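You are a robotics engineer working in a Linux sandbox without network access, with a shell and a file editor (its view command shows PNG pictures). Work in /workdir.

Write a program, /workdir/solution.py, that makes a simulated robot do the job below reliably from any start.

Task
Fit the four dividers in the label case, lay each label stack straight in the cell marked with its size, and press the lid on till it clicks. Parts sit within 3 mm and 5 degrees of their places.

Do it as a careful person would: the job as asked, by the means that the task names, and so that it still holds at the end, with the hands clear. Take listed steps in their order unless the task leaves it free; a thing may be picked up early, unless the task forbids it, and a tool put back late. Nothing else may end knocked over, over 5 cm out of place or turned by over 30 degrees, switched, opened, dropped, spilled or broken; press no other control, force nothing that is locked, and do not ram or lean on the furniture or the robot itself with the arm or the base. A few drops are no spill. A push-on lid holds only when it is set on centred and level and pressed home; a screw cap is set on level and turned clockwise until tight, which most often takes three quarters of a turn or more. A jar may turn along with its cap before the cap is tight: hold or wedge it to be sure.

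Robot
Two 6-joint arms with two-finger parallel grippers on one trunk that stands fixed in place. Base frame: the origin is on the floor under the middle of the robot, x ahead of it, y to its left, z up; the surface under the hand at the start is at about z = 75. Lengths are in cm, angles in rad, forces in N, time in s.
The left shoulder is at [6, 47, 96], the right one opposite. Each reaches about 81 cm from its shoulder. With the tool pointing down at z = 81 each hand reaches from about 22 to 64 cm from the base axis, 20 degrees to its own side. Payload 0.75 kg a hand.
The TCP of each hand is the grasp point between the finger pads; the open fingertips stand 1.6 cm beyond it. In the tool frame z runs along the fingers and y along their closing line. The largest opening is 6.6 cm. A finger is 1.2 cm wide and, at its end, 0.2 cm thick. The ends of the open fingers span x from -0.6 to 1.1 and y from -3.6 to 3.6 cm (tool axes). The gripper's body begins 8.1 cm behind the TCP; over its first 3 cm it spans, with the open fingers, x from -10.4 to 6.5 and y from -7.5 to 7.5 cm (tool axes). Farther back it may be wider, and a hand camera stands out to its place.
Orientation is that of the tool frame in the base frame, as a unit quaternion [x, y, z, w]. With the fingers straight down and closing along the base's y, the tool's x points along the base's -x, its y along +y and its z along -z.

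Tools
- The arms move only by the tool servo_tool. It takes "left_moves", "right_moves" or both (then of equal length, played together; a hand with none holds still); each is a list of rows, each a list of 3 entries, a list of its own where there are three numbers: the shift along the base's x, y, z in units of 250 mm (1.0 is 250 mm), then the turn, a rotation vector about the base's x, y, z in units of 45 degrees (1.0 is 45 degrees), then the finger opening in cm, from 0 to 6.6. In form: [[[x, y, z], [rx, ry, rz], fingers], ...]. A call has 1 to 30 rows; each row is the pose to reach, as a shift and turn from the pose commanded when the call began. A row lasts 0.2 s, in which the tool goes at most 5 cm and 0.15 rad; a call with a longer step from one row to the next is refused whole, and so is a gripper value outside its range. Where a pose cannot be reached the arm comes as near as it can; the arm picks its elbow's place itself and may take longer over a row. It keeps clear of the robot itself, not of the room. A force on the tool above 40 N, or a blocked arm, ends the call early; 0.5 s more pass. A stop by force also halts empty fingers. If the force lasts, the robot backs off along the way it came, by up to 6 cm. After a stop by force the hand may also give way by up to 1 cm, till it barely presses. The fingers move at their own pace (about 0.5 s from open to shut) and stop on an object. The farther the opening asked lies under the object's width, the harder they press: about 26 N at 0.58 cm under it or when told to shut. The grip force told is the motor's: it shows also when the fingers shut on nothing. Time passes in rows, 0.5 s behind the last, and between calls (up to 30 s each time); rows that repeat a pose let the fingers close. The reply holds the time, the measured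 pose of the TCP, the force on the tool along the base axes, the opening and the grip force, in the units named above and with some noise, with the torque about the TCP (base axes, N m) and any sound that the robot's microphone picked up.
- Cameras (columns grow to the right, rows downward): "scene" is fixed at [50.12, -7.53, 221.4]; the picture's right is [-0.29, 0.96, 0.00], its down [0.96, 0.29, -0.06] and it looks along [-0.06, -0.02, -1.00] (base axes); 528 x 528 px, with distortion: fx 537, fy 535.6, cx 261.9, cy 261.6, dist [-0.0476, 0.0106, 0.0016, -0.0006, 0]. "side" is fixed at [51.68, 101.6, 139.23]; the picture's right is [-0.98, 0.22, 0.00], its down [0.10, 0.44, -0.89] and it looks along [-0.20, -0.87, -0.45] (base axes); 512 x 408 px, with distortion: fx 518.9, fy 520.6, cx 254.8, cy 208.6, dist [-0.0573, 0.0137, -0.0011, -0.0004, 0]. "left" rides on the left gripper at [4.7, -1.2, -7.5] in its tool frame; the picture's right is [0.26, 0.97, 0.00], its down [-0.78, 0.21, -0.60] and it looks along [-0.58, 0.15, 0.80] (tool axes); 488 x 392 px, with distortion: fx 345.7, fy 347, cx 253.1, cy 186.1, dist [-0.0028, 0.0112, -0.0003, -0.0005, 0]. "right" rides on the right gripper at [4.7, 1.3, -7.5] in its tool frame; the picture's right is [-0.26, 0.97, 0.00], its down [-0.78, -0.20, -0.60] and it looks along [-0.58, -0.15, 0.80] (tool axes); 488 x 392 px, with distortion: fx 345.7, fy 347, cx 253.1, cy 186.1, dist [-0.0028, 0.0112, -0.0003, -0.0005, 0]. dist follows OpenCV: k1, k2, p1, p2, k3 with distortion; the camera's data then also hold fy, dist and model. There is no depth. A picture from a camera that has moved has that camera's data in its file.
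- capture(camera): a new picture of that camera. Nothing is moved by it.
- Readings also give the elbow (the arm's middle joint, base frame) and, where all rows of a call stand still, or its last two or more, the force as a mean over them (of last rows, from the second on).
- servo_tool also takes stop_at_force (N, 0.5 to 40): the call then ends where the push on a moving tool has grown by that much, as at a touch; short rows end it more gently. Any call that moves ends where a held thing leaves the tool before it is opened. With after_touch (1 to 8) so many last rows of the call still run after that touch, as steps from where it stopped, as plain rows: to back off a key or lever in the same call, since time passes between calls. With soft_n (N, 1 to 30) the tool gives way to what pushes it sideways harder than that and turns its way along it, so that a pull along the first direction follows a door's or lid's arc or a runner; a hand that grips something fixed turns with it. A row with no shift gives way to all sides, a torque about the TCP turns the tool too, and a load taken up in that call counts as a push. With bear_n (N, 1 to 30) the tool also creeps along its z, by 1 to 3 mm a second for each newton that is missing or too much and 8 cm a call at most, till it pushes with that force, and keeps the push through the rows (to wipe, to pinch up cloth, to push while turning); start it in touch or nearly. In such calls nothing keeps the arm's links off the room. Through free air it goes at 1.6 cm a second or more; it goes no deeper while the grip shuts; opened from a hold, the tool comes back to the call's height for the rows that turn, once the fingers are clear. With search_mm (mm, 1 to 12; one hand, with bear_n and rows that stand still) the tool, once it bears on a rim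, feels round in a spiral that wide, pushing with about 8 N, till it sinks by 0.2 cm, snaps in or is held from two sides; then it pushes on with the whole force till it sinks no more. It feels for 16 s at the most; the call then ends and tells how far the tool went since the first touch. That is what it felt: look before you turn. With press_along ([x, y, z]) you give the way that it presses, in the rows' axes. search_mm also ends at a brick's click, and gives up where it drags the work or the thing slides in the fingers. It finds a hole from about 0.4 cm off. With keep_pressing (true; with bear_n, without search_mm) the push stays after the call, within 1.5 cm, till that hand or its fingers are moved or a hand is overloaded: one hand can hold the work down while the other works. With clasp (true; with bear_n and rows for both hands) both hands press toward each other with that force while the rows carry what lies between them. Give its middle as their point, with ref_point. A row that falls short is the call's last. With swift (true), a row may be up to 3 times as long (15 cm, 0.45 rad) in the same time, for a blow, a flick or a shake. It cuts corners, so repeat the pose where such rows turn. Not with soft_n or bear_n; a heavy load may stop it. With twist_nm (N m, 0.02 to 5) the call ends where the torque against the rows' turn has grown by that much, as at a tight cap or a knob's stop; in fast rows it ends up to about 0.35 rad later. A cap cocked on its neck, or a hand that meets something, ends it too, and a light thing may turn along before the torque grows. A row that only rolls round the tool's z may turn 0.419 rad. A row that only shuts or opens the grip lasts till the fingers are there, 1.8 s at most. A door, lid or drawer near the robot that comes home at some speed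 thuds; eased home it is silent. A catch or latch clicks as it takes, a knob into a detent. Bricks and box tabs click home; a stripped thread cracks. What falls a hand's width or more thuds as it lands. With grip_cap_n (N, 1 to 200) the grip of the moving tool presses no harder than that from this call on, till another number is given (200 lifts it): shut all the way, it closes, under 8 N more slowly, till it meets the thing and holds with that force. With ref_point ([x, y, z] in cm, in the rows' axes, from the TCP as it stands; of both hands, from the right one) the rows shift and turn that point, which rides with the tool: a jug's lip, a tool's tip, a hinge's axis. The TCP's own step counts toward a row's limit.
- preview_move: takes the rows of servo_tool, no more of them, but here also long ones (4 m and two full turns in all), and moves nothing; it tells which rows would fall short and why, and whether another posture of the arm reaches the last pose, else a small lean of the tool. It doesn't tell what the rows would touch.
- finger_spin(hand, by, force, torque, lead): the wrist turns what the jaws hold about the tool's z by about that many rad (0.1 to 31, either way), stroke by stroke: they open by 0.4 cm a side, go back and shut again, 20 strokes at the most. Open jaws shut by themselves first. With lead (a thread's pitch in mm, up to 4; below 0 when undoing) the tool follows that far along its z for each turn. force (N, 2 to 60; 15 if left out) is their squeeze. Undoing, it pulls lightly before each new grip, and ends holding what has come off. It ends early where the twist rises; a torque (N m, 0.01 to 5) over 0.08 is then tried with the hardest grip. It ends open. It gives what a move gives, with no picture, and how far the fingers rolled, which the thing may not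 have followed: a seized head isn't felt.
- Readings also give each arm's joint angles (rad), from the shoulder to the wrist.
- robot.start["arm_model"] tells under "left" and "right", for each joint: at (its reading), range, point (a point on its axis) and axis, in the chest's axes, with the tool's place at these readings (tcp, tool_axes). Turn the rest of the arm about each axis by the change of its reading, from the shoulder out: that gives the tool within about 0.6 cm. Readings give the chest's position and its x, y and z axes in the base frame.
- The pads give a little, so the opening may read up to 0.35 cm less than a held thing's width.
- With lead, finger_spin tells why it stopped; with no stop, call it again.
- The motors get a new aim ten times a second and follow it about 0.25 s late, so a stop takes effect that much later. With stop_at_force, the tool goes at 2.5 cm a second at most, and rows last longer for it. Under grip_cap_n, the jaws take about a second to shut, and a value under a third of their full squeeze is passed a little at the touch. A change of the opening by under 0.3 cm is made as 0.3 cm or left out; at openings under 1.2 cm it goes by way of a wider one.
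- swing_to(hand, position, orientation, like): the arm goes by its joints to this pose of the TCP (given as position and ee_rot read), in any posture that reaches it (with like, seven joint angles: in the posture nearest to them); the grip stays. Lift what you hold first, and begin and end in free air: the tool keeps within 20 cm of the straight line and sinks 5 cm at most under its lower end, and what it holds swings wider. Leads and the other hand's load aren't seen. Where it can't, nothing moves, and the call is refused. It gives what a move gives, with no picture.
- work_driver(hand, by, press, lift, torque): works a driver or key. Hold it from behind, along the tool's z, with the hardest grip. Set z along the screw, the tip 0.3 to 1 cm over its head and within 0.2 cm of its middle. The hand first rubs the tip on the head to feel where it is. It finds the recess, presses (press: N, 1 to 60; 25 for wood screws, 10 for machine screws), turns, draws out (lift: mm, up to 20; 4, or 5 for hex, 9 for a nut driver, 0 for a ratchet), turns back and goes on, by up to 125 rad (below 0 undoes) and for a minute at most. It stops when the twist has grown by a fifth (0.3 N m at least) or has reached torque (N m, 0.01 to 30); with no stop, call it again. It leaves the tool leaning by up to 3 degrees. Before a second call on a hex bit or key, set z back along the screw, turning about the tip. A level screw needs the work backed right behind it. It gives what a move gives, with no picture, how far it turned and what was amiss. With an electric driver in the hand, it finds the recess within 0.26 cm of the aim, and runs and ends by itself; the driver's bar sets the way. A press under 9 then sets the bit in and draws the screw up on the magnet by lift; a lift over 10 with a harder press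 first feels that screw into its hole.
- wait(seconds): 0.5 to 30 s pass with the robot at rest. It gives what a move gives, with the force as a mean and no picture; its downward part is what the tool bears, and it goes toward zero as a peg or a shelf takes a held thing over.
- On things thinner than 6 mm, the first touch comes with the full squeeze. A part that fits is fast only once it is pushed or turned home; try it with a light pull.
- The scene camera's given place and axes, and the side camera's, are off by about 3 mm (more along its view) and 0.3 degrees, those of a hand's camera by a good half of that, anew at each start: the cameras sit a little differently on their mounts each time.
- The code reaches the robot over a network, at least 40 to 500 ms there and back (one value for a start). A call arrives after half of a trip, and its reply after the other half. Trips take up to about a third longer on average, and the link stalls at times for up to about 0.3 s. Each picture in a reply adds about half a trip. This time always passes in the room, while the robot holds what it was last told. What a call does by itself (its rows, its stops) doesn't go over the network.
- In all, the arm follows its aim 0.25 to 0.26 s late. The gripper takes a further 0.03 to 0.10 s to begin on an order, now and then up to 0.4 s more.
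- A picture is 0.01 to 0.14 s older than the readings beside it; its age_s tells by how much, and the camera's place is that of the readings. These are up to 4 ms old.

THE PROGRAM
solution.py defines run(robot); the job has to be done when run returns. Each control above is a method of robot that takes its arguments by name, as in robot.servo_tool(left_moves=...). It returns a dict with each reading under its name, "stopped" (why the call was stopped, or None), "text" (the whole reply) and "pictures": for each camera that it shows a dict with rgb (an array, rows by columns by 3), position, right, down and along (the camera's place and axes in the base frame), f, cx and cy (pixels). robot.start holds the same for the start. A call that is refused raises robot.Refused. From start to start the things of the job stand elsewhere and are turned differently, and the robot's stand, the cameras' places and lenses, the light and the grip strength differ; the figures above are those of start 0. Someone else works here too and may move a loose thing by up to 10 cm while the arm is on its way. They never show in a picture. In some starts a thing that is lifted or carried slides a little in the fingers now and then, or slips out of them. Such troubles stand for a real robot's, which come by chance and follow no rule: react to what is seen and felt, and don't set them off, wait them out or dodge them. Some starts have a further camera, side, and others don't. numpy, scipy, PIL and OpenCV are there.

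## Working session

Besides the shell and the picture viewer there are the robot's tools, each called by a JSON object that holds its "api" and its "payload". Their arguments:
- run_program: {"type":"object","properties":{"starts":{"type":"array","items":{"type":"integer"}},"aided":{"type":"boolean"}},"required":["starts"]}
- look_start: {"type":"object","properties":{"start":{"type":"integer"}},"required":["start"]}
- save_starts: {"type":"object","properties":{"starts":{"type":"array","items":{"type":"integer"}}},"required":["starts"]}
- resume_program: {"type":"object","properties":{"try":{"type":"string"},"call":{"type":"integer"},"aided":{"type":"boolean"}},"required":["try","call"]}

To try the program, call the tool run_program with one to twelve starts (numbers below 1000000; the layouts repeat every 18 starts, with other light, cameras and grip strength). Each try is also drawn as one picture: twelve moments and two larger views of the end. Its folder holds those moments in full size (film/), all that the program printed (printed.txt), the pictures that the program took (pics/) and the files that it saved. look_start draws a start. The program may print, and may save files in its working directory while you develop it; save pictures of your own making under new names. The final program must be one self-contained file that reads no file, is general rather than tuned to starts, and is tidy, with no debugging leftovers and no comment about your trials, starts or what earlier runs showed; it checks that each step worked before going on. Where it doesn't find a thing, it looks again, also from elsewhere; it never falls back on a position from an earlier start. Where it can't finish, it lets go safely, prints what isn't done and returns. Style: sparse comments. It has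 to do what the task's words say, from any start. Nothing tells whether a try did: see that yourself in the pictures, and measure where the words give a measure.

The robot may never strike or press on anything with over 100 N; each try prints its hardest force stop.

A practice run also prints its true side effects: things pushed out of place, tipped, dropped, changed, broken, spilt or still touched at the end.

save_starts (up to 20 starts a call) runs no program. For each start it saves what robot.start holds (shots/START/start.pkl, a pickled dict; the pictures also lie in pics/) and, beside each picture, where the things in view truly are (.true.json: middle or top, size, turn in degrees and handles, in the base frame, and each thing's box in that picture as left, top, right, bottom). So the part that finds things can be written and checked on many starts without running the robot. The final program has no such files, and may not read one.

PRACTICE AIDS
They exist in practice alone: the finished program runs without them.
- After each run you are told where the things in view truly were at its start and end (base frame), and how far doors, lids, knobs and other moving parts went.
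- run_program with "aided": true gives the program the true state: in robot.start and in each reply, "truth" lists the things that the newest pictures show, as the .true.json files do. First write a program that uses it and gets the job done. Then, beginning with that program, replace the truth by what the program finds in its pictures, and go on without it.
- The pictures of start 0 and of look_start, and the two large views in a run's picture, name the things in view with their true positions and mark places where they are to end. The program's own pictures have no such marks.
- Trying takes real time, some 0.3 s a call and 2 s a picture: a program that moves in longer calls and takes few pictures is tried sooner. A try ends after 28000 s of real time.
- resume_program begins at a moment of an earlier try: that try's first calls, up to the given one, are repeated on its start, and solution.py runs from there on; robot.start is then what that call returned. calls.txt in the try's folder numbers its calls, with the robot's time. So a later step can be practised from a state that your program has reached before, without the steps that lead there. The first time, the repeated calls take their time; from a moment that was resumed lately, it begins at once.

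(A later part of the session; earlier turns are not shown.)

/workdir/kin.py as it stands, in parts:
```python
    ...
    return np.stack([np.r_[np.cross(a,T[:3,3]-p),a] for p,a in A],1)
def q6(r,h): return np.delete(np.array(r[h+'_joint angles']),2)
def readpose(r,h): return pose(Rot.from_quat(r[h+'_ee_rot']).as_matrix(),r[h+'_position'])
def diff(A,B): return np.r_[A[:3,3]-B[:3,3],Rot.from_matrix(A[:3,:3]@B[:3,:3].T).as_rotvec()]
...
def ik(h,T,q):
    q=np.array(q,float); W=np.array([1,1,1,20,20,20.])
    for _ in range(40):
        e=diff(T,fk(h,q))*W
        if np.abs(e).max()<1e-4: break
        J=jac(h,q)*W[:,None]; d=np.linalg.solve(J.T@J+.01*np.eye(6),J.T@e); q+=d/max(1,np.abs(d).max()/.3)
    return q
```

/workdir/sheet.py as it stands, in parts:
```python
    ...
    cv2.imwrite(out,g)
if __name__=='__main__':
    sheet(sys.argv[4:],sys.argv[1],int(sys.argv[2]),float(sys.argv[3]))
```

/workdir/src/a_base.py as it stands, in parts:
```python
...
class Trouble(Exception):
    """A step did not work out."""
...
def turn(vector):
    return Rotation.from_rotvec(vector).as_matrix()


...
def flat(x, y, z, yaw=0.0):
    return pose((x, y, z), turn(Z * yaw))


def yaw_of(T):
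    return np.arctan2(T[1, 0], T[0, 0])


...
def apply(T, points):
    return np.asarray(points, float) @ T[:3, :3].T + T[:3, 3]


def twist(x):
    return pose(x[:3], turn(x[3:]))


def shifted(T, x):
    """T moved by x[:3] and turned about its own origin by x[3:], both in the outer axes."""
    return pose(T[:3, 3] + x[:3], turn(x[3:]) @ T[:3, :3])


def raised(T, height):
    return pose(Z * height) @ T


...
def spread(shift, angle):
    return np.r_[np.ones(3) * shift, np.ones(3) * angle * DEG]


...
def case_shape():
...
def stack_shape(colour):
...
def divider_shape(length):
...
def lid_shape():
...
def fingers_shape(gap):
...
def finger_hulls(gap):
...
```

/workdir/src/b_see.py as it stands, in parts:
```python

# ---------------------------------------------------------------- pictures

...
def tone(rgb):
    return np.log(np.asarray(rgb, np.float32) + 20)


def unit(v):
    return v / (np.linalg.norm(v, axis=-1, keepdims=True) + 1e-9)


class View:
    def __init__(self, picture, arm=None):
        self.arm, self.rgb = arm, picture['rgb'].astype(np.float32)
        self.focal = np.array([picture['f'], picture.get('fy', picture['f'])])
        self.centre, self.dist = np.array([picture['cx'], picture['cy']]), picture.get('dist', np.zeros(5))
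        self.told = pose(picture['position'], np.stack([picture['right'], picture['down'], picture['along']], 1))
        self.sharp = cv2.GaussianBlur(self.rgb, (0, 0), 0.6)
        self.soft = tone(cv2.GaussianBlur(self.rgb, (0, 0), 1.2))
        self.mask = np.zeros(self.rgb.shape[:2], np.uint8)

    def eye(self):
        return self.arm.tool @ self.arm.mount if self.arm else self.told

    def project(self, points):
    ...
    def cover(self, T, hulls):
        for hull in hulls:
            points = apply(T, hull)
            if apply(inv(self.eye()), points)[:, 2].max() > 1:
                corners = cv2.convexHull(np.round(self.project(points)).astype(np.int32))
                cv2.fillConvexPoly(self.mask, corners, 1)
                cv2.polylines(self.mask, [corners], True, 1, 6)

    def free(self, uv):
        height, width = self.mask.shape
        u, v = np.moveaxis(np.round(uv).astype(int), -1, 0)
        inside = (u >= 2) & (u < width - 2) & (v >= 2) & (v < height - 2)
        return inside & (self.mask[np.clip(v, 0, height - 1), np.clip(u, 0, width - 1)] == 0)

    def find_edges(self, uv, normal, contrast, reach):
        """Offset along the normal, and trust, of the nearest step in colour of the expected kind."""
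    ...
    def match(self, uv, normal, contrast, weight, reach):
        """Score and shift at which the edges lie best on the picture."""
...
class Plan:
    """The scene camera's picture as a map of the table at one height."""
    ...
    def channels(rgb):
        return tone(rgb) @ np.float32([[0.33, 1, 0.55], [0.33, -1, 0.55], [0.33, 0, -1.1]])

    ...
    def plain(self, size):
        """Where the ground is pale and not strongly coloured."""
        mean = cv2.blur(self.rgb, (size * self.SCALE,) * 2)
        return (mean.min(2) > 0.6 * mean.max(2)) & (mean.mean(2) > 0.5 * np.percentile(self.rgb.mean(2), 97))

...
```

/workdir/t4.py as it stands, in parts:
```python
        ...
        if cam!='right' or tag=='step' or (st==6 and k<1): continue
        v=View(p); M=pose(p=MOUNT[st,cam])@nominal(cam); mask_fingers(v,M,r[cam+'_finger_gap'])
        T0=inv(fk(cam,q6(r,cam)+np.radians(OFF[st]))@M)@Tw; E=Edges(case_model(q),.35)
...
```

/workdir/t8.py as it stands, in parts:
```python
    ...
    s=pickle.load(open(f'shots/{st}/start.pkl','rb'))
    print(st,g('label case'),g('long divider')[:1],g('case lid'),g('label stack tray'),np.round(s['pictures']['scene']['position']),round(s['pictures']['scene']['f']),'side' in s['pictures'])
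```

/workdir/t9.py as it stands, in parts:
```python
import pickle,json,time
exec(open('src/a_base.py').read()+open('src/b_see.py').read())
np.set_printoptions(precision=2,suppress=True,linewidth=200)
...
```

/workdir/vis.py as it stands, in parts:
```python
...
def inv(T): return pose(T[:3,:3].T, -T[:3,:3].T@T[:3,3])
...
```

```bash
cd /workdir && python - <<'EOF'
s=open('src/b_see.py').read()
s=s.replace("""    def __init__(self, picture, arm=None):
        self.arm, self.rgb = arm, picture['rgb'].astype(np.float32)""","""    def __init__(self, picture, camera=None):
        self.camera, self.rgb = camera, picture['rgb'].astype(np.float32)""")
s=s.replace("return self.arm.tool @ self.arm.mount if self.arm else self.told","return self.camera.pose if self.camera else self.told")
open('src/b_see.py','w').write(s)
EOF
cat > src/c_world.py <<'EOF'


# ---------------------------------------------------------------- what is where

class Body:
    """A pose in a parent body, or in the base frame, with its place in the world's filter."""

    def __init__(self, world, name, shape=None, parent=None, local=None):
        self.world, self.name, self.shape, self.parent, self.local = world, name, shape, parent, local
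        self.slot = world.enter(self)

    @property
    def pose(self):
        return self.parent.pose @ self.local if self.parent else self.local

    def put(self, T, sigma, parent=None):
        self.parent, self.local = parent, inv(parent.pose) @ T if parent else T
        self.world.loosen(self.slot, sigma, keep=0)

    def loosen(self, sigma):
        self.world.loosen(self.slot, sigma)

    def nudge(self, x):
        if self.local is not None:
            self.local = self.local @ twist(x[self.slot])

    def motions(self):
        """For each part of the state that moves the body: slot, centre of turning and the twist it causes."""
        T = self.pose
        return [(self.slot, T[:3, 3], np.kron(np.eye(2), T[:3, :3]))] + (self.parent.motions() if self.parent else [])


class Sighting:
    """The edge points of some bodies that a view should show."""

    def __init__(self, view, bodies, solids):
        eye, parts = view.eye(), []
        for k, body in enumerate(bodies):
            shape, T = body.shape, body.pose
            to_eye = unit(apply(inv(T), eye[:3, 3]) - shape.point)
            shown = ((to_eye * shape.seen).sum(1) > 0.05) | ~shape.seen.any(1)
            shown &= ((to_eye * shape.unseen).sum(1) < 0) | ~shape.unseen.any(1)
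            points = apply(T, shape.point)
            uv, depth = view.project(points), apply(inv(eye), points)[:, 2]
            step = 0.02 * view.focal[0] / np.maximum(depth, 1)
            along, out = (view.project(apply(T, shape.point + 0.02 * d)) - uv for d in (shape.along, shape.out))
            normal = unit(along)[:, ::-1] * (-1, 1)
            side = (out * normal).sum(1)
            shown &= (depth > 2) & view.free(uv) & (np.linalg.norm(along, axis=1) > 0.2 * step) & (abs(side) > 0.1 * step)
            shown[shown] = ~self.hidden(eye[:3, 3], points[shown], solids)
            columns = (np.full(len(uv), k), shape.point, uv, normal * np.sign(side)[:, None], shape.inner, shape.outer, shape.weight)
            parts.append([column[shown] for column in columns])
        self.bodies = bodies
        self.owner, self.point, self.uv, self.normal, self.inner, self.outer, self.weight = map(np.concatenate, zip(*parts))

    @staticmethod
    def hidden(eye, points, solids):
        hit, distance = np.zeros(len(points), bool), np.linalg.norm(points - eye, axis=1)
        for T, size in solids:
            start = apply(inv(T), eye)
            ray = apply(inv(T), points) - start + 1e-9
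            a, b = (-size / 2 - start) / ray, (size / 2 - start) / ray
            enter, leave = np.minimum(a, b).max(1), np.maximum(a, b).min(1)
            hit |= ((np.minimum(leave, 1) - enter) * distance > 0.08) & (leave > 0)
        return hit

    def points(self):
        poses = np.array([body.pose for body in self.bodies])[self.owner]
        return np.einsum('nij,nj->ni', poses[:, :3, :3], self.point) + poses[:, :3, 3]

    def jacobian(self, view, direction, size):
        """How the points move in the picture, along `direction`, with the state."""
        points = self.points()
        uv = view.project(points)
        slope = np.stack([((view.project(points + 1e-3 * e) - uv) * direction).sum(1) / 1e-3 for e in (X, Y, Z)], 1)
        H = np.zeros((len(points), size))
        for body, share in [(view.camera, -np.ones(len(uv)))] + [(b, self.owner == k) for k, b in enumerate(self.bodies)]:
            for slot, centre, motion in body.motions():
                H[:, slot] += share[:, None] * (np.c_[slope, np.cross(points - centre, slope)] @ motion)
        return uv, H


class World:
    """A Kalman filter over the arms' errors, the cameras' mounts and the poses of all things."""

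    def __init__(self):
        self.members, self.cov = [], np.zeros((0, 0))

    def enter(self, member):
        if member not in self.members:
            self.members.append(member)
        self.cov = np.pad(self.cov, (0, 6))
        return slice(len(self.cov) - 6, len(self.cov))

    def loosen(self, slot, sigma, keep=1.0):
        self.cov[slot] *= keep
        self.cov[:, slot] *= keep
        self.cov[slot, slot] += np.diag(np.square(sigma))

    def solids(self):
        return [(body.pose @ pose(centre), size) for body in self.members
                if isinstance(body, Body) and body.shape and body.local is not None for centre, size in body.shape.boxes]

    def search(self, view, seen):
        """Where the edge points lie in the picture, within what is known of their places."""
        few = np.linspace(0, len(seen.uv) - 1, min(len(seen.uv), 150)).astype(int)
        points, weight = seen.points(), seen.weight[few]
        middle, arm = points.mean(0), seen.uv - seen.uv.mean(0)
        H = np.stack([seen.jacobian(view, e, len(self.cov))[1] for e in np.eye(2)], 1)
        shift = H.mean(0)
        roll = (arm[:, :1] * H[:, 1] - arm[:, 1:] * H[:, 0]).sum(0) / (arm ** 2).sum()
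        reach = 2 * int(np.clip(1.5 * np.sqrt(np.linalg.eigvalsh(shift @ self.cov @ shift.T)[1]) + 2, 2, 40))
        stride = 3 / np.sqrt((arm ** 2).sum(1).mean())
        count = int(min(2.5 * np.sqrt(roll @ self.cov @ roll), 0.3) / stride + 0.5)
        best = -1, None
        for angle in stride * np.arange(-count, count + 1):
            uv = view.project((points - middle) @ turn(Z * angle).T + middle)
            score, offset = view.match(uv[few], seen.normal[few], tone(seen.outer[few]) - tone(seen.inner[few]), weight, reach)
            if score > best[0]:
                best = score, uv + offset
        return best[1]

    def fit(self, view, bodies, least=0.5):
        """Corrects the state by the bodies' edges in the view, if enough of them are found."""
        before, size = [dict(vars(member)) for member in self.members], len(self.cov)
        x = np.zeros(size)

        def restore():
            for member, state in zip(self.members, before):
                vars(member).update(state)

        def solve(H, miss, weight):
            gain = np.eye(size) + (H.T * weight) @ H @ self.cov
            pull = np.linalg.solve(gain, (H.T * weight) @ (miss + H @ x))
            x[:] = self.cov @ pull
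            restore()
            for member in self.members:
                member.nudge(x)
            return gain, x @ pull

        seen = Sighting(view, bodies, self.solids())
        if len(seen.uv) < 12:
            return False
        found = self.search(view, seen)
        for _ in range(2):
            (uv, across), (_, down) = (seen.jacobian(view, e, size) for e in np.eye(2))
            solve(np.r_[across, down], (found - uv).T.ravel(), 1 / len(uv))
        for reach in (6, 4, 2.5, 2):
            seen = Sighting(view, bodies, self.solids())
            if len(seen.uv) < 12:
                restore()
                return False
            offset, trust = view.find_edges(seen.uv, seen.normal, seen.outer - seen.inner, reach)
            found = seen.uv + offset[:, None] * seen.normal
            for _ in range(3):
                uv, H = seen.jacobian(view, seen.normal, size)
                miss = ((found - uv) * seen.normal).sum(1)
                gain, surprise = solve(H, miss, trust / (1 + (3.5 * miss / reach) ** 2) ** 2)
        share = np.average((abs(miss) < 1.2) & (trust > 0.1), weights=seen.weight)
        DEV.fit(locals())  #DEV
        if share < least or surprise > 80:
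            restore()
            return False
        cov = self.cov @ np.linalg.inv(gain)
        self.cov = (cov + cov.T) / 2
        return True


# ---------------------------------------------------------------- arms

DOWN = np.diag([-1.0, 1.0, -1.0])
TIP = np.array([0.3, 0, 1.75])
REACH = 58.0


def hand(tip, heading, tilt, lean=0.0):
    """Tool pose with the fingertips at `tip` and the wrist leaning by `tilt` toward `heading` and by `lean` to its left."""
    R = turn(Z * heading * DEG) @ turn(-X * lean * DEG) @ turn(Y * tilt * DEG) @ DOWN
    return pose(tip - R @ TIP, R)


class Arm:
    """Moves the true tool, as the filter knows it, and makes up for the joints' dead bands."""
    DEAD_BAND = np.array([2.0, 10.0, 6.5, 3.0, 4.5, 2.0]) / 1000
    WOBBLE = spread(0.07, 0.25)

    def __init__(self, robot, world, name):
        self.robot, self.world, self.name, self.side = robot, world, name, 1 if name == 'left' else -1
        self.shoulder = np.array([6.0, 47.0 * self.side, 96.0])
        self.offset, self.wobble, self.slack = np.zeros((3, 6))
        self.offset_slot, self.wobble_slot = world.enter(self), world.enter(self)
        world.loosen(self.offset_slot, np.array([1.2, 1.0, 1.2, 3.0, 1.5, 2.5]) * DEG)
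        world.loosen(self.wobble_slot, self.WOBBLE)
        along = unit(np.array([-0.5765, 0.1533 * self.side, 0.8025]))
        right = unit(np.cross(along, Z))
        self.camera = Body(world, 'camera', None, self, pose((4.7, -1.25 * self.side, -7.5), np.c_[right, np.cross(along, right), along]))
        self.camera.loosen(spread(0.17, 0.15))
        self.fingers = Body(world, 'fingers', None, self, pose())
        self.read(robot.start)
        self.aim, self.opening = self.forward(self.q)[0], 6.6

    def forward(self, q):
        """Tool pose and Jacobian at these joint angles."""
        R, p, axes = np.eye(3), self.shoulder, []
        roll = -self.side * Z
        for angle, axis, link in zip(q, (roll, Y, Y, roll, Y, roll), (NONE, (5.97, 0, 29.98), 30 * Z, NONE, NONE, 19.95 * Z)):
            axes.append((p, R @ axis))
            R = R @ cv2.Rodrigues(axis * angle)[0]
            p = p + R @ link
        at, axis = np.swapaxes(axes, 0, 1)
        return pose(p, R), np.c_[np.cross(axis, p - at), axis].T

    def joints(self, T, q):
        scale = np.array([1, 1, 1, 20, 20, 20.0])
        for _ in range(30):
            at, J = self.forward(q)
            miss, J = diff(T, at) * scale, J * scale[:, None]
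            if abs(miss).max() < 1e-3:
                break
            step = np.linalg.solve(J.T @ J + 0.05 * np.eye(6), J.T @ miss)
            q = q + step / max(1, abs(step).max() / 0.3)
        return q

    def stretch(self, T):
        """Level distance of the wrist from the shoulder."""
        return np.linalg.norm((apply(T, -20 * Z) - self.shoulder)[:2])

    def read(self, reply):
        told = pose(reply[self.name + '_position'], Rotation.from_quat(reply[self.name + '_ee_rot']).as_matrix())
        self.q = self.joints(told, np.delete(reply[self.name + '_joint angles'], 2))
        self.gap, self.force = reply[self.name + '_finger_gap'], np.array(reply[self.name + '_force'])
        self.nudge(np.zeros(len(self.world.cov)))

    def nudge(self, x):
        self.offset, self.wobble = self.offset + x[self.offset_slot], self.wobble + x[self.wobble_slot]
        T, self.jacobian = self.forward(self.q + self.offset)
        self.pose = shifted(T, self.wobble)

    def motions(self):
        return [(self.offset_slot, self.pose[:3, 3], self.jacobian), (self.wobble_slot, self.pose[:3, 3], np.eye(6))]

    def plan(self, targets, pace):
        """Poses to command for straight lines through the targets, easing into each."""
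        path, last = [], self.pose
        for target in targets:
            way = diff(target, last)
            count = int(np.ceil(1.25 * max(np.linalg.norm(way[:3]) / pace, np.linalg.norm(way[3:]) / min(0.13, pace / 8), 0.1)))
            path += [shifted(last, way * f) for f in np.interp(np.arange(1, count + 1) / count, (0, 0.6, 1), (0, 0.75, 1))]
            last = target
        way = diff(last, self.pose)
        keep = np.exp(-np.linalg.norm(way[:3]) / 10 - np.linalg.norm(way[3:]) / 0.4)
        self.world.loosen(self.wobble_slot, self.WOBBLE * np.sqrt(1.03 - keep ** 2), keep)
        self.wobble = self.wobble * keep
        q, aims = self.q, [self.aim]
        for T in path:
            before, q = q, self.joints(shifted(T, -self.wobble), q + self.offset) - self.offset
            self.slack = np.clip(self.slack + (q - before) / 0.001, -1, 1)
            way = diff(self.forward(q + self.DEAD_BAND * self.slack)[0], aims[-1])
            count = int(max(np.linalg.norm(way[:3]) / 4.9, np.linalg.norm(way[3:]) / 0.147)) + 1
            aims += [shifted(aims[-1], way * (k + 1) / count) for k in range(count)]
        return aims[1:]

    def row(self, aim):
        way = diff(aim, self.aim)
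        return [list(way[:3] / 25), list(way[3:] / (np.pi / 4)), self.opening]

    def anchor(self):
        """In free air, the arm's rest shows where its command lies."""
        self.aim = self.forward(self.q + self.DEAD_BAND * self.slack)[0]
EOF
cat > src/d_job.py <<'EOF'


# ---------------------------------------------------------------- the job

RESTING = np.array([1, 1, 0.02, 0.003, 0.003, 1])


def on_table(shift, angle):
    return np.array([shift, shift, 0.02, 0.1 * DEG, 0.1 * DEG, angle * DEG])


class Job:
    def __init__(self, robot):
        self.robot, self.world = robot, World()
        self.left, self.right = self.arms = [Arm(robot, self.world, name) for name in ('left', 'right')]
        self.case = Body(self.world, 'case', case_shape())
        self.lid = Body(self.world, 'lid', lid_shape())
        self.stacks = [Body(self.world, size, stack_shape(colour)) for size, (colour, _) in SIZES.items()]
        self.dividers = [Body(self.world, 'long divider' if n == LONG else 'short divider', divider_shape(n)) for n in (LONG, SHORT) * 2]
        self.heard = ''

    # ---- moving

    def move(self, ways, pace=4.2, touching=False, pause=0, **options):
        """Takes each arm through its list of tool poses; tells why it stopped early, if it did."""
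        aims = {arm: arm.plan(targets, pace) if targets else [arm.aim] for arm, targets in ways.items()}
        count = max(map(len, aims.values())) + pause
        aims = {arm: rows + rows[-1:] * (count - len(rows)) for arm, rows in aims.items()}
        for first in range(0, count, 30):
            moves = {arm.name + '_moves': [arm.row(aim) for aim in rows[first:first + 30]] for arm, rows in aims.items()}
            reply = self.robot.servo_tool(**moves, **options)
            self.heard = reply['text']
            for arm in self.arms:
                arm.read(reply)
            for arm, rows in aims.items():
                arm.aim = rows[first:first + 30][-1]
            if reply['stopped']:
                break
        DEV.move(locals())  #DEV
        if reply['stopped'] or not touching:
            for arm in ways:
                arm.anchor()
        return reply['stopped']

    def go(self, arm, *targets, **options):
        stopped = self.move({arm: targets}, **options)
        if stopped:
            raise Trouble(f'the {arm.name} arm was stopped: {stopped}')

    def settle(self, arm, target, shift=0.07, angle=0.4, tries=4, pace=2.0):
        for _ in range(tries):
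            miss = diff(target, arm.pose)
            if np.linalg.norm(miss[:3]) < shift and np.linalg.norm(miss[3:]) < angle * DEG:
                break
            self.go(arm, target, pace=pace)

    def grip(self, arm, opening, **options):
        arm.opening = opening
        self.go(arm, touching=True, pause=1, **options)

    def over(self, arm, target, height=TABLE + 11):
        """A way to the target that crosses the things at a safe height."""
        if np.linalg.norm(diff(target, arm.pose)[:2]) < 2:
            return [target]
        return [raised(T, height - T[2, 3]) for T in (arm.pose, target) if T[2, 3] < height - 0.5] + [target]

    def home(self, arm):
        return hand((23, 27 * arm.side, 96), 90 * arm.side, 10)

    # ---- looking

    def view(self, arm, calibrate=False):
        view = View(self.robot.capture(camera=arm.name)['pictures'][arm.name], arm.camera)
        if calibrate:
            arm.fingers.shape = fingers_shape(arm.gap)
            self.world.fit(view, [arm.fingers], least=0.4)
        for other in self.arms:
            view.cover(other.pose, finger_hulls(other.gap) + (BODY_HULLS if other is not arm else []))
        return view

    def spot(self, view, bodies, least=0.5):
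        """Fits things that stand on their own, allowing for a push since they were last seen."""
        for sigma in (on_table(0.05, 0.2), on_table(0.7, 3)):
            for body in bodies:
                if not body.parent:
                    body.loosen(sigma)
            if self.world.fit(view, bodies, least):
                return True
        return False

    def aim_camera(self, arm, point, bearing, elevation, distance):
        """Tool pose whose camera sees the point from that side, just ahead of the open fingers."""
        away = turn(Z * bearing * DEG) @ turn(-Y * elevation * DEG) @ X
        right = turn(Z * bearing * DEG) @ -Y
        R = np.c_[right, np.cross(-away, right), -away] @ turn(-X * 7 * DEG)
        return pose(point + distance * away, R) @ inv(arm.camera.local)

    def survey(self, bodies):
        """Finds things anew in the scene camera's picture, with the arms out of its way."""
        self.move({arm: self.over(arm, self.home(arm)) for arm in self.arms})
        view = View(self.robot.capture(camera='scene')['pictures']['scene'])
        yaws = np.arange(-30, 31, 3) * DEG
        if self.case in bodies:
            plan = Plan(view, TABLE + CASE_FLOOR)
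            score, xy, yaw = plan.best(*plan.scores(self.case.shape.sketch, yaws))
            self.case.put(flat(*xy, TABLE, yaw), on_table(0.5, 2))
            DEV.say('case', score, xy, yaw / DEG)  #DEV
        if self.lid in bodies:
            plan = Plan(view, TRAY_FLOOR + HANDLE[2] - 0.5)
            scores, turns = plan.scores(self.lid.shape.sketch, yaws)
            score, xy, yaw = plan.best(scores * plan.plain(10), turns)
            self.lid.put(flat(*xy, TRAY_FLOOR, yaw), on_table(0.6, 3))
            DEV.say('lid', score, xy, yaw / DEG)  #DEV
        rack = [(divider, (1.5 - k) * RACK_PITCH) for k, divider in enumerate(self.dividers) if divider in bodies]
        if rack:
            plan = Plan(view, TRAY_FLOOR + 0.6 * HIGH)
            sketch = [(x, y + at, w, h, colour) for divider, at in rack for x, y, w, h, colour in divider.shape.sketch]
            scores, turns = plan.scores(sketch, yaws / 1.5)
            score, xy, yaw = plan.best(scores * plan.plain(10), turns)
            for divider, at in rack:
                divider.put(flat(*xy, TRAY_FLOOR, yaw) @ pose(at * Y), on_table(0.45, 1.5))
            DEV.say('rack', score, xy, yaw / DEG)  #DEV
        stacks = [stack for stack in self.stacks if stack in bodies]
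        if stacks:
            self.find_stacks(Plan(view, TRAY_FLOOR + STACK[2] - 0.2), stacks)

    def find_stacks(self, plan, stacks):
        hue = cv2.blur(plan.map, (9, 9))[..., 1:]
        hue -= np.median(hue[(abs(hue).max(2) < 0.2) & plan.plain(2)], 0)
        light = tone(plan.rgb).max(2)
        ends = cv2.erode(cv2.blur(light, (1, 7)), np.ones((1, 3)))
        ends = np.maximum(np.roll(ends, 8, 1), np.roll(ends, -8, 1))
        banded = cv2.dilate(np.clip((cv2.blur(light, (9, 7)) - ends) / 0.3, 0, 1), np.ones((3, 3)))
        banded *= (abs((plan.xy - self.case.pose[:2, 3]) @ self.case.pose[:2, :2]) > CASE[:2] / 2).any(2)
        maps = []
        for stack in stacks:
            scores, turns = plan.scores(stack.shape.sketch, np.arange(-18, 19, 6) * DEG)
            want = 0.62 * plan.channels(SIZES[stack.name][0])[1:]
            maps.append((scores * banded / (1 + ((hue - want) ** 2).sum(2) / (0.12 + 0.25 * np.linalg.norm(want)) ** 2), turns))
        near = np.linalg.norm(plan.xy - np.median([plan.best(*m)[1] for m in maps], 0), axis=2) < 24
        for stack, (scores, turns) in zip(stacks, maps):
            score, xy, yaw = plan.best(scores * near, turns)
            stack.put(flat(*xy, TRAY_FLOOR, yaw), on_table(0.5, 5))
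            DEV.say(stack.name, score, xy, yaw / DEG)  #DEV

    def within_reach(self, arm, T, margin=1.0):
        """T, drawn toward the shoulder as far as the arm needs."""
        toward = unit((arm.shoulder - apply(T, -20 * Z)) * (1, 1, 0))
        return pose(toward * max(0, arm.stretch(T) - REACH + margin)) @ T

    def calibrate(self):
        centre = self.case.pose[:3, 3]
        tray = np.mean([stack.pose[:3, 3] for stack in self.stacks], 0)
        for (right, left), heading, tilt in (((centre + (0, 1, 12), tray + (0, -1, 13)), 90, 33), ((centre + (-3, -3, 8), tray + (-2, 2, 9)), 140, 15)):
            self.move({self.right: self.over(self.right, self.within_reach(self.right, hand(right, -heading, tilt))),
                       self.left: self.over(self.left, self.within_reach(self.left, hand(left, heading, tilt)))})
            self.spot(self.view(self.right, calibrate=True), [self.case])
            self.spot(self.view(self.left, calibrate=True), self.stacks)

    def watch_pose(self, bearing):
        return self.within_reach(self.left, self.aim_camera(self.left, apply(self.case.pose, 2 * Z), bearing, 38, 30))
EOF
cat > devtools.py <<'EOF'
import numpy as np, cv2, pickle, os, time, gzip
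np.set_printoptions(precision=2,suppress=True,linewidth=200)
PARTS=['a_base','b_see','c_world','d_job','e_steps']
def source(dev=True):
    s=''.join(open(f'/workdir/src/{p}.py').read() for p in PARTS if os.path.exists(f'/workdir/src/{p}.py'))
    if not dev: s=''.join(l for l in s.splitlines(True) if not l.rstrip().endswith('#DEV'))
    return s
class Dev:
    def __init__(s,out='fits',draw=True): s.n=0; s.k=0; s.out=out; s.draw=draw; s.ns=None; s.quiet=False; s.pic=0; os.makedirs(out,exist_ok=True)
    def say(s,*a): print(*[np.round(x,2) if isinstance(x,(float,np.floating,np.ndarray)) else x for x in a],flush=True)
    def move(s,L):
        ns=s.ns; r=L['reply']
        if s.quiet and not r['stopped']: return
        for arm,t in L['ways'].items():
            e=ns['diff'](arm.pose,t[-1]) if t else np.zeros(6)
            print(f"  t{r['time']:.0f} c{s.rob.n} {arm.name[0]} n{L['count']}",np.round(arm.pose[:3,3],1),'err',np.round(e[:3]*10,1),np.round(e[3:]*57.3,1),'F',np.round(arm.force),'g',arm.gap,r['stopped'] or '',flush=True)
    def fit(s,L):
        view,seen=L['view'],L['seen']; good=(abs(L['miss'])<1.2)&(L['trust']>.1); ok=not(L['share']<L['least'] or L['surprise']>80)
        s.n+=1; names='+'.join(b.name[:5] for b in L['bodies']) if len(L['bodies'])<4 else f"{L['bodies'][0].name[:5]}+{len(L['bodies'])-1}"
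        rms=np.sqrt(np.mean(L['miss'][good]**2)) if good.any() else 9
        print(f"  fit{s.n} {view.camera.parent.name[0]} {names} n{len(good)} share {L['share']:.2f} rms {rms:.2f} sur {L['surprise']:.0f}",'' if ok else 'FAIL',flush=True)
        if s.draw:
            z=2; im=cv2.resize(((view.rgb/255)**.8*255).astype(np.uint8)[:,:,::-1],None,fx=z,fy=z,interpolation=cv2.INTER_CUBIC).copy()
            cv2.drawContours(im,cv2.findContours(cv2.resize(view.mask,None,fx=z,fy=z),cv2.RETR_LIST,cv2.CHAIN_APPROX_SIMPLE)[0],-1,(160,90,0),1)
            for u,g in zip(view.project(seen.points()),good): cv2.circle(im,tuple(np.round(((u+.5)*z-.5)*8).astype(int)),12,(0,255,0) if g else (0,0,255),-1,cv2.LINE_AA,3)
            cv2.imwrite(f'{s.out}/{s.n:03d}.jpg',im,[cv2.IMWRITE_JPEG_QUALITY,88])
class Recorder:
    def __init__(s,robot):
        s.robot=robot; s.start=robot.start; s.Refused=robot.Refused; s.f=open('tape.pkl','wb'); s.n=0; s.last=robot.start; s.put('start',{},robot.start)
    def put(s,name,kw,r):
        r=dict(r); r['pictures']={c:dict(p,rgb=cv2.imencode('.png',p['rgb'])[1]) for c,p in r.get('pictures',{}).items()}
        pickle.dump((name,kw,r),s.f); s.f.flush()
    def __getattr__(s,name):
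        def call(**kw):
            r=getattr(s.robot,name)(**kw); s.n+=1; s.last=r; s.put(name,kw,r); return r
        return call
def tape(path):
    out=[]
    with open(path+'/tape.pkl','rb') as f:
        while True:
            try: name,kw,r=pickle.load(f)
            except Exception: return out
            for p in r['pictures'].values(): p['rgb']=cv2.imdecode(p['rgb'],1)
            out.append((name,kw,r))
class End(BaseException): pass
class Replay:
    class Refused(Exception): pass
    def __init__(s,path): s.t=tape(path); s.start=s.last=s.t[0][2]; s.n=0
    def __getattr__(s,name):
        def call(**kw):
            if s.n+1>=len(s.t): raise End('tape end')
            n,k,r=s.t[s.n+1]
            if n!=name or k.get('camera')!=kw.get('camera'): raise End(f'diverged at {s.n+1}: {name} {kw.get("camera")} vs {n} {k.get("camera")}')
            s.n+=1; s.last=r; return r
        return call
def load(rob=None,out='fits',draw=True):
    D=Dev(out,draw); ns={'DEV':D,'__name__':'sol'}; D.ns=ns; D.rob=rob
    exec(compile(source(),'sol','exec'),ns); return ns
EOF
cat > exp1.py <<'EOF'
def main(ns,robot):
    globals().update(ns)
    j=Job(robot); L,R=j.arms
    j.survey([j.case,j.lid]+j.stacks+j.dividers)
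    j.calibrate()
    for a in j.arms: DEV.say(a.name,a.offset/DEG,a.camera.local[:3,3])
    rack=np.mean([d.pose[:3,3] for d in j.dividers],0)
    j.move({L:j.over(L,j.watch_pose(125)),R:j.over(R,j.within_reach(R,hand(rack+(-4,2,9),180,20)))})
    j.spot(j.view(L),[j.case]); j.spot(j.view(R),j.dividers)
    j.move({L:[j.watch_pose(90)],R:[j.within_reach(R,hand(rack+(0,0,9),-90,15))]})
    j.spot(j.view(L),[j.case]); j.spot(j.view(R),j.dividers)
    c=j.lid.pose[:3,3]
    for d,h,t in (((0,0,14),-90,33),((0,7,10),-90,0),((-7,0,10),-180,5),((0,0,5),-90,30)):
        j.go(R,j.within_reach(R,hand(c+d,h,t))); j.spot(j.view(R),[j.lid])
    for a in j.arms: DEV.say(a.name,a.offset/DEG,a.camera.local[:3,3])
    for b in [j.case,j.lid]+j.dividers+j.stacks: DEV.say(b.name,b.pose[:3,3],yaw_of(b.pose)/DEG)
    T=hand(c+(0,0,8),-90,20)
    for d in ((0,0,0),(0,0,-2),(.2,0,-2),(.2,.2,-2),(.2,.2,-1.8),(0,0,-3)):
        DEV.say('settle',d); j.settle(R,pose(d)@T,.04,.2,3)
EOF
cat > solution.py <<'EOF'
import sys; sys.path.insert(0,'/workdir')
import devtools
def run(robot):
    rob=devtools.Recorder(robot); ns=devtools.load(rob); e={}
    exec(open('/workdir/exp1.py').read(),e); e['main'](ns,rob)
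EOF
cat > replay.py <<'EOF'
import sys,devtools,shutil
def replay(path,exp,quiet=True,draw=True):
    shutil.rmtree('/workdir/viz/fits',ignore_errors=True)
    rob=devtools.Replay(path); ns=devtools.load(rob,'/workdir/viz/fits',draw); ns['DEV'].quiet=quiet; e={}
    try:
        if exp=='run': ns['run'](rob)
        else: exec(open(exp).read(),e); e['main'](ns,rob)
    except devtools.End as x: print(x)
    return ns,e
if __name__=='__main__': replay(sys.argv[1],sys.argv[2],len(sys.argv)<4)
EOF
cat > fake.py <<'EOF'
# dry run: perfect arms, start pictures only
import sys,pickle,devtools,numpy as np
from kin import *
class Fake:
    class Refused(Exception): pass
    def __init__(s,st):
        s.start=pickle.load(open(f'shots/{st}/start.pkl','rb')); s.r=dict(s.start); s.n=0
        s.T={h:readpose(s.start,h) for h in('left','right')}; s.q={h:q6(s.start,h) for h in s.T}; s.lo={h:np.ones(6)*9 for h in s.T}; s.hi={h:-np.ones(6)*9 for h in s.T}
    def capture(s,camera): return {'pictures':{camera:s.start['pictures'][camera]}}
    def servo_tool(s,**kw):
        for h in s.T:
            if h+'_moves' not in kw: continue
            T0=s.T[h]; assert len(kw[h+'_moves'])<=30
            for p,w,g in kw[h+'_moves']:
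                T=pose(Rot.from_rotvec(np.array(w)*np.pi/4).as_matrix()@T0[:3,:3],T0[:3,3]+np.array(p)*25); d=diff(T,s.T[h])
                assert np.linalg.norm(d[:3])<=5 and np.linalg.norm(d[3:])<=.15,d
                s.T[h]=T; s.q[h]=ik(h,T,s.q[h]); s.lo[h]=np.minimum(s.lo[h],s.q[h]); s.hi[h]=np.maximum(s.hi[h],s.q[h])
            s.r.update({h+'_position':T[:3,3],h+'_ee_rot':Rot.from_matrix(T[:3,:3]).as_quat(),h+'_joint angles':np.insert(s.q[h],2,0),h+'_finger_gap':g}); n=len(kw[h+'_moves'])
        s.r['time']+=.2*n+.7; s.r['stopped']=None; s.n+=1; return dict(s.r)
if __name__=='__main__':
    rob=Fake(int(sys.argv[1])); ns=devtools.load(rob,'viz/fits'); ns['DEV'].quiet=True; e={}
    exec(open(sys.argv[2]).read(),e); e['main'](ns,rob); print(rob.r['time'],rob.lo,rob.hi)
    print({h:[j['range'] for j in rob.start['arm_model'][h]['joints']] if 'joints' in rob.start['arm_model'][h] else rob.start['arm_model'][h] for h in rob.T})
EOF
time python fake.py 7 exp1.py 2>&1 | tail -22
```

```text
lid [ 49.08 -53.67  75.4 ] 3.21
long divider [ 49.75 -30.75  75.4 ] 0.0
short divider [ 49.75 -34.25  75.4 ] 0.0
long divider [ 49.75 -37.75  75.4 ] 0.0
short divider [ 49.75 -41.25  75.4 ] 0.0
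L [55.5  9.5 75.4] -6.0
M [43.25 17.25 75.4 ] -6.0
S [49.25  1.   75.4 ] 6.0
XXXL [55.5   1.25 75.4 ] -6.0
XXL [55.75 17.5  75.4 ] 6.0
XL [43.25  1.25 75.4 ] -6.0
6XL [49.    9.25 75.4 ] 0.0
5XL [43.25  9.   75.4 ] 6.0
4XL [48.25 17.25 75.4 ] 12.0
settle (0, 0, 0)
settle (0, 0, -2)
settle (0.2, 0, -2)
settle (0.2, 0.2, -2)
settle (0.2, 0.2, -1.8)
settle (0, 0, -3)
47.89999999999998 {'left': array([ 0.55, -0.38,  0.73, -0.02,  0.82,  1.01]), 'right': array([-0.41, -0.38,  1.38, -0.26,  0.54,  0.87])} {'left': array([0.95, 0.89, 2.25, 0.58, 1.61, 6.02]), 'right': array([0.86, 0.67, 2.25, 0.63, 1.63, 3.73])}
{'left': {'at': [0.90321, 0.26948, 0.0, 1.22208, 0.00175, 1.66522, 0.89815], 'range': [[-3.05433, 3.05433], [-1.81514, 1.22173], [0.0, 0.0], [0.03491, 3.10669], [-3.05433, 3.05433], [-1.8326, 2.19911], [-3.05433, 3.05433]], 'point': [[6.0, 47.0, -4.81], [6.0, 47.0, 0.0], [6.0, 47.0, 0.0], [14.5, 36.22, 27.33], [26.84, 20.56, 28.91], [33.01, 12.73, 29.7], [32.9, 12.85, 19.23]], 'axis': [[0.0, 0.0, -1.0], [0.7853, 0.6191, 0.0], [0.0, 0.0, 0.0], [0.7853, 0.6191, 0.0], [-0.6171, 0.7829, -0.0791], [0.7854, 0.619, -0.0017], [0.0108, -0.0109, 0.9999]], 'slides': [False, False, False, False, False, False, False], 'tcp': [32.8, 12.95, 9.73], 'tool_axes': [[-0.9999, 0.0044, 0.0101], [0.0045, 0.9999, 0.0109], [-0.01, 0.0109, -0.9999]]}, 'right': {'at': [0.87214, 0.08604, 0.0, 1.39591, 0.00175, 1.67674, 0.86813], 'range': [[-3.05433, 3.05433], [-1.81514, 1.22173], [0.0, 0.0], [0.03491, 3.10669], [-3.05433, 3.05433], [-1.8326, 2.19911], [-3.05433, 3.05433]], 'point': [[6.0, -47.0, -4.8], [6.0, -47.0, 0.0], [6.0, -47.0, 0.0], [11.47, -40.48, 29.38], [24.29, -25.23, 31.15], [30.7, -17.6, 32.04], [30.57, -17.73, 21.57]], 'axis': [[0.0, 0.0, 1.0], [-0.7657, 0.6433, 0.0], [0.0, 0.0, 0.0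], [-0.7657, 0.6433, 0.0], [0.6407, 0.7626, 0.0887], [-0.7658, 0.6431, 0.0017], [-0.0123, -0.0119, -0.9999]], 'slides': [False, False, False, False, False, False, False], 'tcp': [30.46, -17.84, 12.07], 'tool_axes': [[-0.9999, -0.0033, 0.0115], [-0.0034, 0.9999, -0.0119], [-0.0115, -0.0119, -0.9999]]}}
real	0m28.276s
user	0m49.324s
sys	0m3.122s
```

```bash
cd /workdir && python - <<'EOF'
s=open('src/c_world.py').read()
a=s.index("    def joints(self, T, q):"); b=s.index("    def read(self, reply):")
s=s[:a]+'''    def joints(self, T):
        """Joint angles for a tool pose, elbow up."""
        x, y, z = apply(T, -HAND * Z) - self.shoulder
        upper, span = np.linalg.norm(UPPER_ARM), np.linalg.norm((x, y, z))
        bend = np.arccos(np.clip((span ** 2 - upper ** 2 - FOREARM ** 2) / (2 * upper * FOREARM), -1, 1))
        pitch = np.arctan2(np.hypot(x, y), z) - np.arctan2(FOREARM * np.sin(bend), upper + FOREARM * np.cos(bend))
        bearing, kink = np.arctan2(y, x), np.arctan2(UPPER_ARM[0], UPPER_ARM[2])
        wrist = (turn(Z * bearing) @ turn(Y * (pitch + bend))).T @ T[:3, :3]
        a, b, c = Rotation.from_matrix(wrist).as_euler('ZYZ')
        return np.array([-self.side * bearing, pitch - kink, bend + kink, -self.side * a, b, -self.side * c])

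    def stretch(self, T):
        """Distance of the wrist from the shoulder."""
        return np.linalg.norm(apply(T, -HAND * Z) - self.shoulder)

    def reaches(self, T, margin=0.0):
        q = self.joints(T) - self.offset
        return self.stretch(T) < REACH - margin and q[1] < 1.15 and 0.25 < q[4] < 2.1 and abs(q[5]) < 2.95 - 0.05 * margin

    def within_reach(self, T):
        """T, drawn toward the shoulder as far as need be."""
        toward = unit((self.shoulder - apply(T, -HAND * Z)) * (1, 1, 0))
        return pose(toward * 1.03 * max(0, self.stretch(T) - REACH + 0.3)) @ T

'''+s[b:]
s=s.replace("self.q = self.joints(told, np.delete(reply[self.name + '_joint angles'], 2))","self.q = self.joints(told)")
s=s.replace("(NONE, (5.97, 0, 29.98), 30 * Z, NONE, NONE, 19.95 * Z)","(NONE, UPPER_ARM, FOREARM * Z, NONE, NONE, HAND * Z)")
s=s.replace("REACH = 58.0\n","UPPER_ARM, FOREARM, HAND = np.array([5.97, 0, 29.98]), 30.0, 19.95\nREACH = 58.3\n")
a=s.index("    def plan(self, targets, pace):"); b=s.index("    def row(self, aim):")
s=s[:a]+'''    def plan(self, targets, pace):
        """Poses to command on the way through the targets: straight over short ways, by the joints over long ones."""
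        way = diff(targets[-1], self.pose)
        keep = np.exp(-np.linalg.norm(way[:3]) / 10 - np.linalg.norm(way[3:]) / 0.4)
        self.world.loosen(self.wobble_slot, self.WOBBLE * np.sqrt(1.03 - keep ** 2), keep)
        self.wobble = self.wobble * keep
        path = [self.q + self.offset]
        for target in targets:
            first, last = path[-1], self.joints(shifted(target, -self.wobble))
            start = self.forward(first)[0]
            way = diff(self.forward(last)[0], start)
            angle = max(np.linalg.norm(way[3:]), abs(last - first)[5] - abs(last - first)[3])
            count = int(1.2 * max(np.linalg.norm(way[:3]) / pace, angle / min(0.135, pace / 8))) + 1
            straight = np.linalg.norm(way[:2]) < 6 and angle < 0.5
            for f in np.interp(np.arange(1, count + 1) / count, (0, 0.7, 1), (0, 0.84, 1)):
                path.append(self.joints(shifted(start, way * f)) if straight else first + (last - first) * f)
        aims = [self.aim]
        for before, q in zip(path, path[1:]):
            self.slack = np.clip(self.slack + (q - before) / 0.001, -1, 1)
            way = diff(self.forward(q - self.offset + self.DEAD_BAND * self.slack)[0], aims[-1])
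            count = int(max(np.linalg.norm(way[:3]) / 4.95, np.linalg.norm(way[3:]) / 0.149)) + 1
            aims += [shifted(aims[-1], way * (k + 1) / count) for k in range(count)]
        return aims[1:]

'''+s[b:]
open('src/c_world.py','w').write(s)
s=open('src/d_job.py').read()
a=s.index("    def within_reach("); b=s.index("    def calibrate(")
s=s[:a]+s[b:]
s=s.replace("self.within_reach(self.right, ","self.right.within_reach(").replace("self.within_reach(self.left, ","self.left.within_reach(").replace("140, 15","35, 10").replace("centre + (-3, -3, 8), tray + (-2, 2, 9)","centre + (-6, 3, 8), tray + (-6, -3, 9)")
open('src/d_job.py','w').write(s)
s=open('exp1.py').read()
s=s.replace("j.within_reach(R,","R.within_reach(").replace("hand(rack+(-4,2,9),180,20)","hand(rack+(-3,0,8),0,10)").replace("((-7,0,10),-180,5)","((-7,0,10),0,5)")
open('exp1.py','w').write(s)
s=open('fake.py').read(); s=s[:s.rindex("    print({h:[j")]; open('fake.py','w').write(s)
EOF
export OMP_NUM_THREADS=1; time python fake.py 7 exp1.py 2>&1 | tail -1
```

```text
45.499999999999986 {'left': array([ 0.55, -0.38,  0.77,  0.02,  0.97, -1.18]), 'right': array([-0.41, -0.38,  1.14, -0.09,  0.99, -0.2 ])} {'left': array([0.95, 0.88, 2.25, 0.58, 1.62, 2.28]), 'right': array([0.86, 0.74, 2.25, 0.63, 1.63, 2.28])}
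real	0m26.840s
user	0m26.571s
sys	0m2.402s
```

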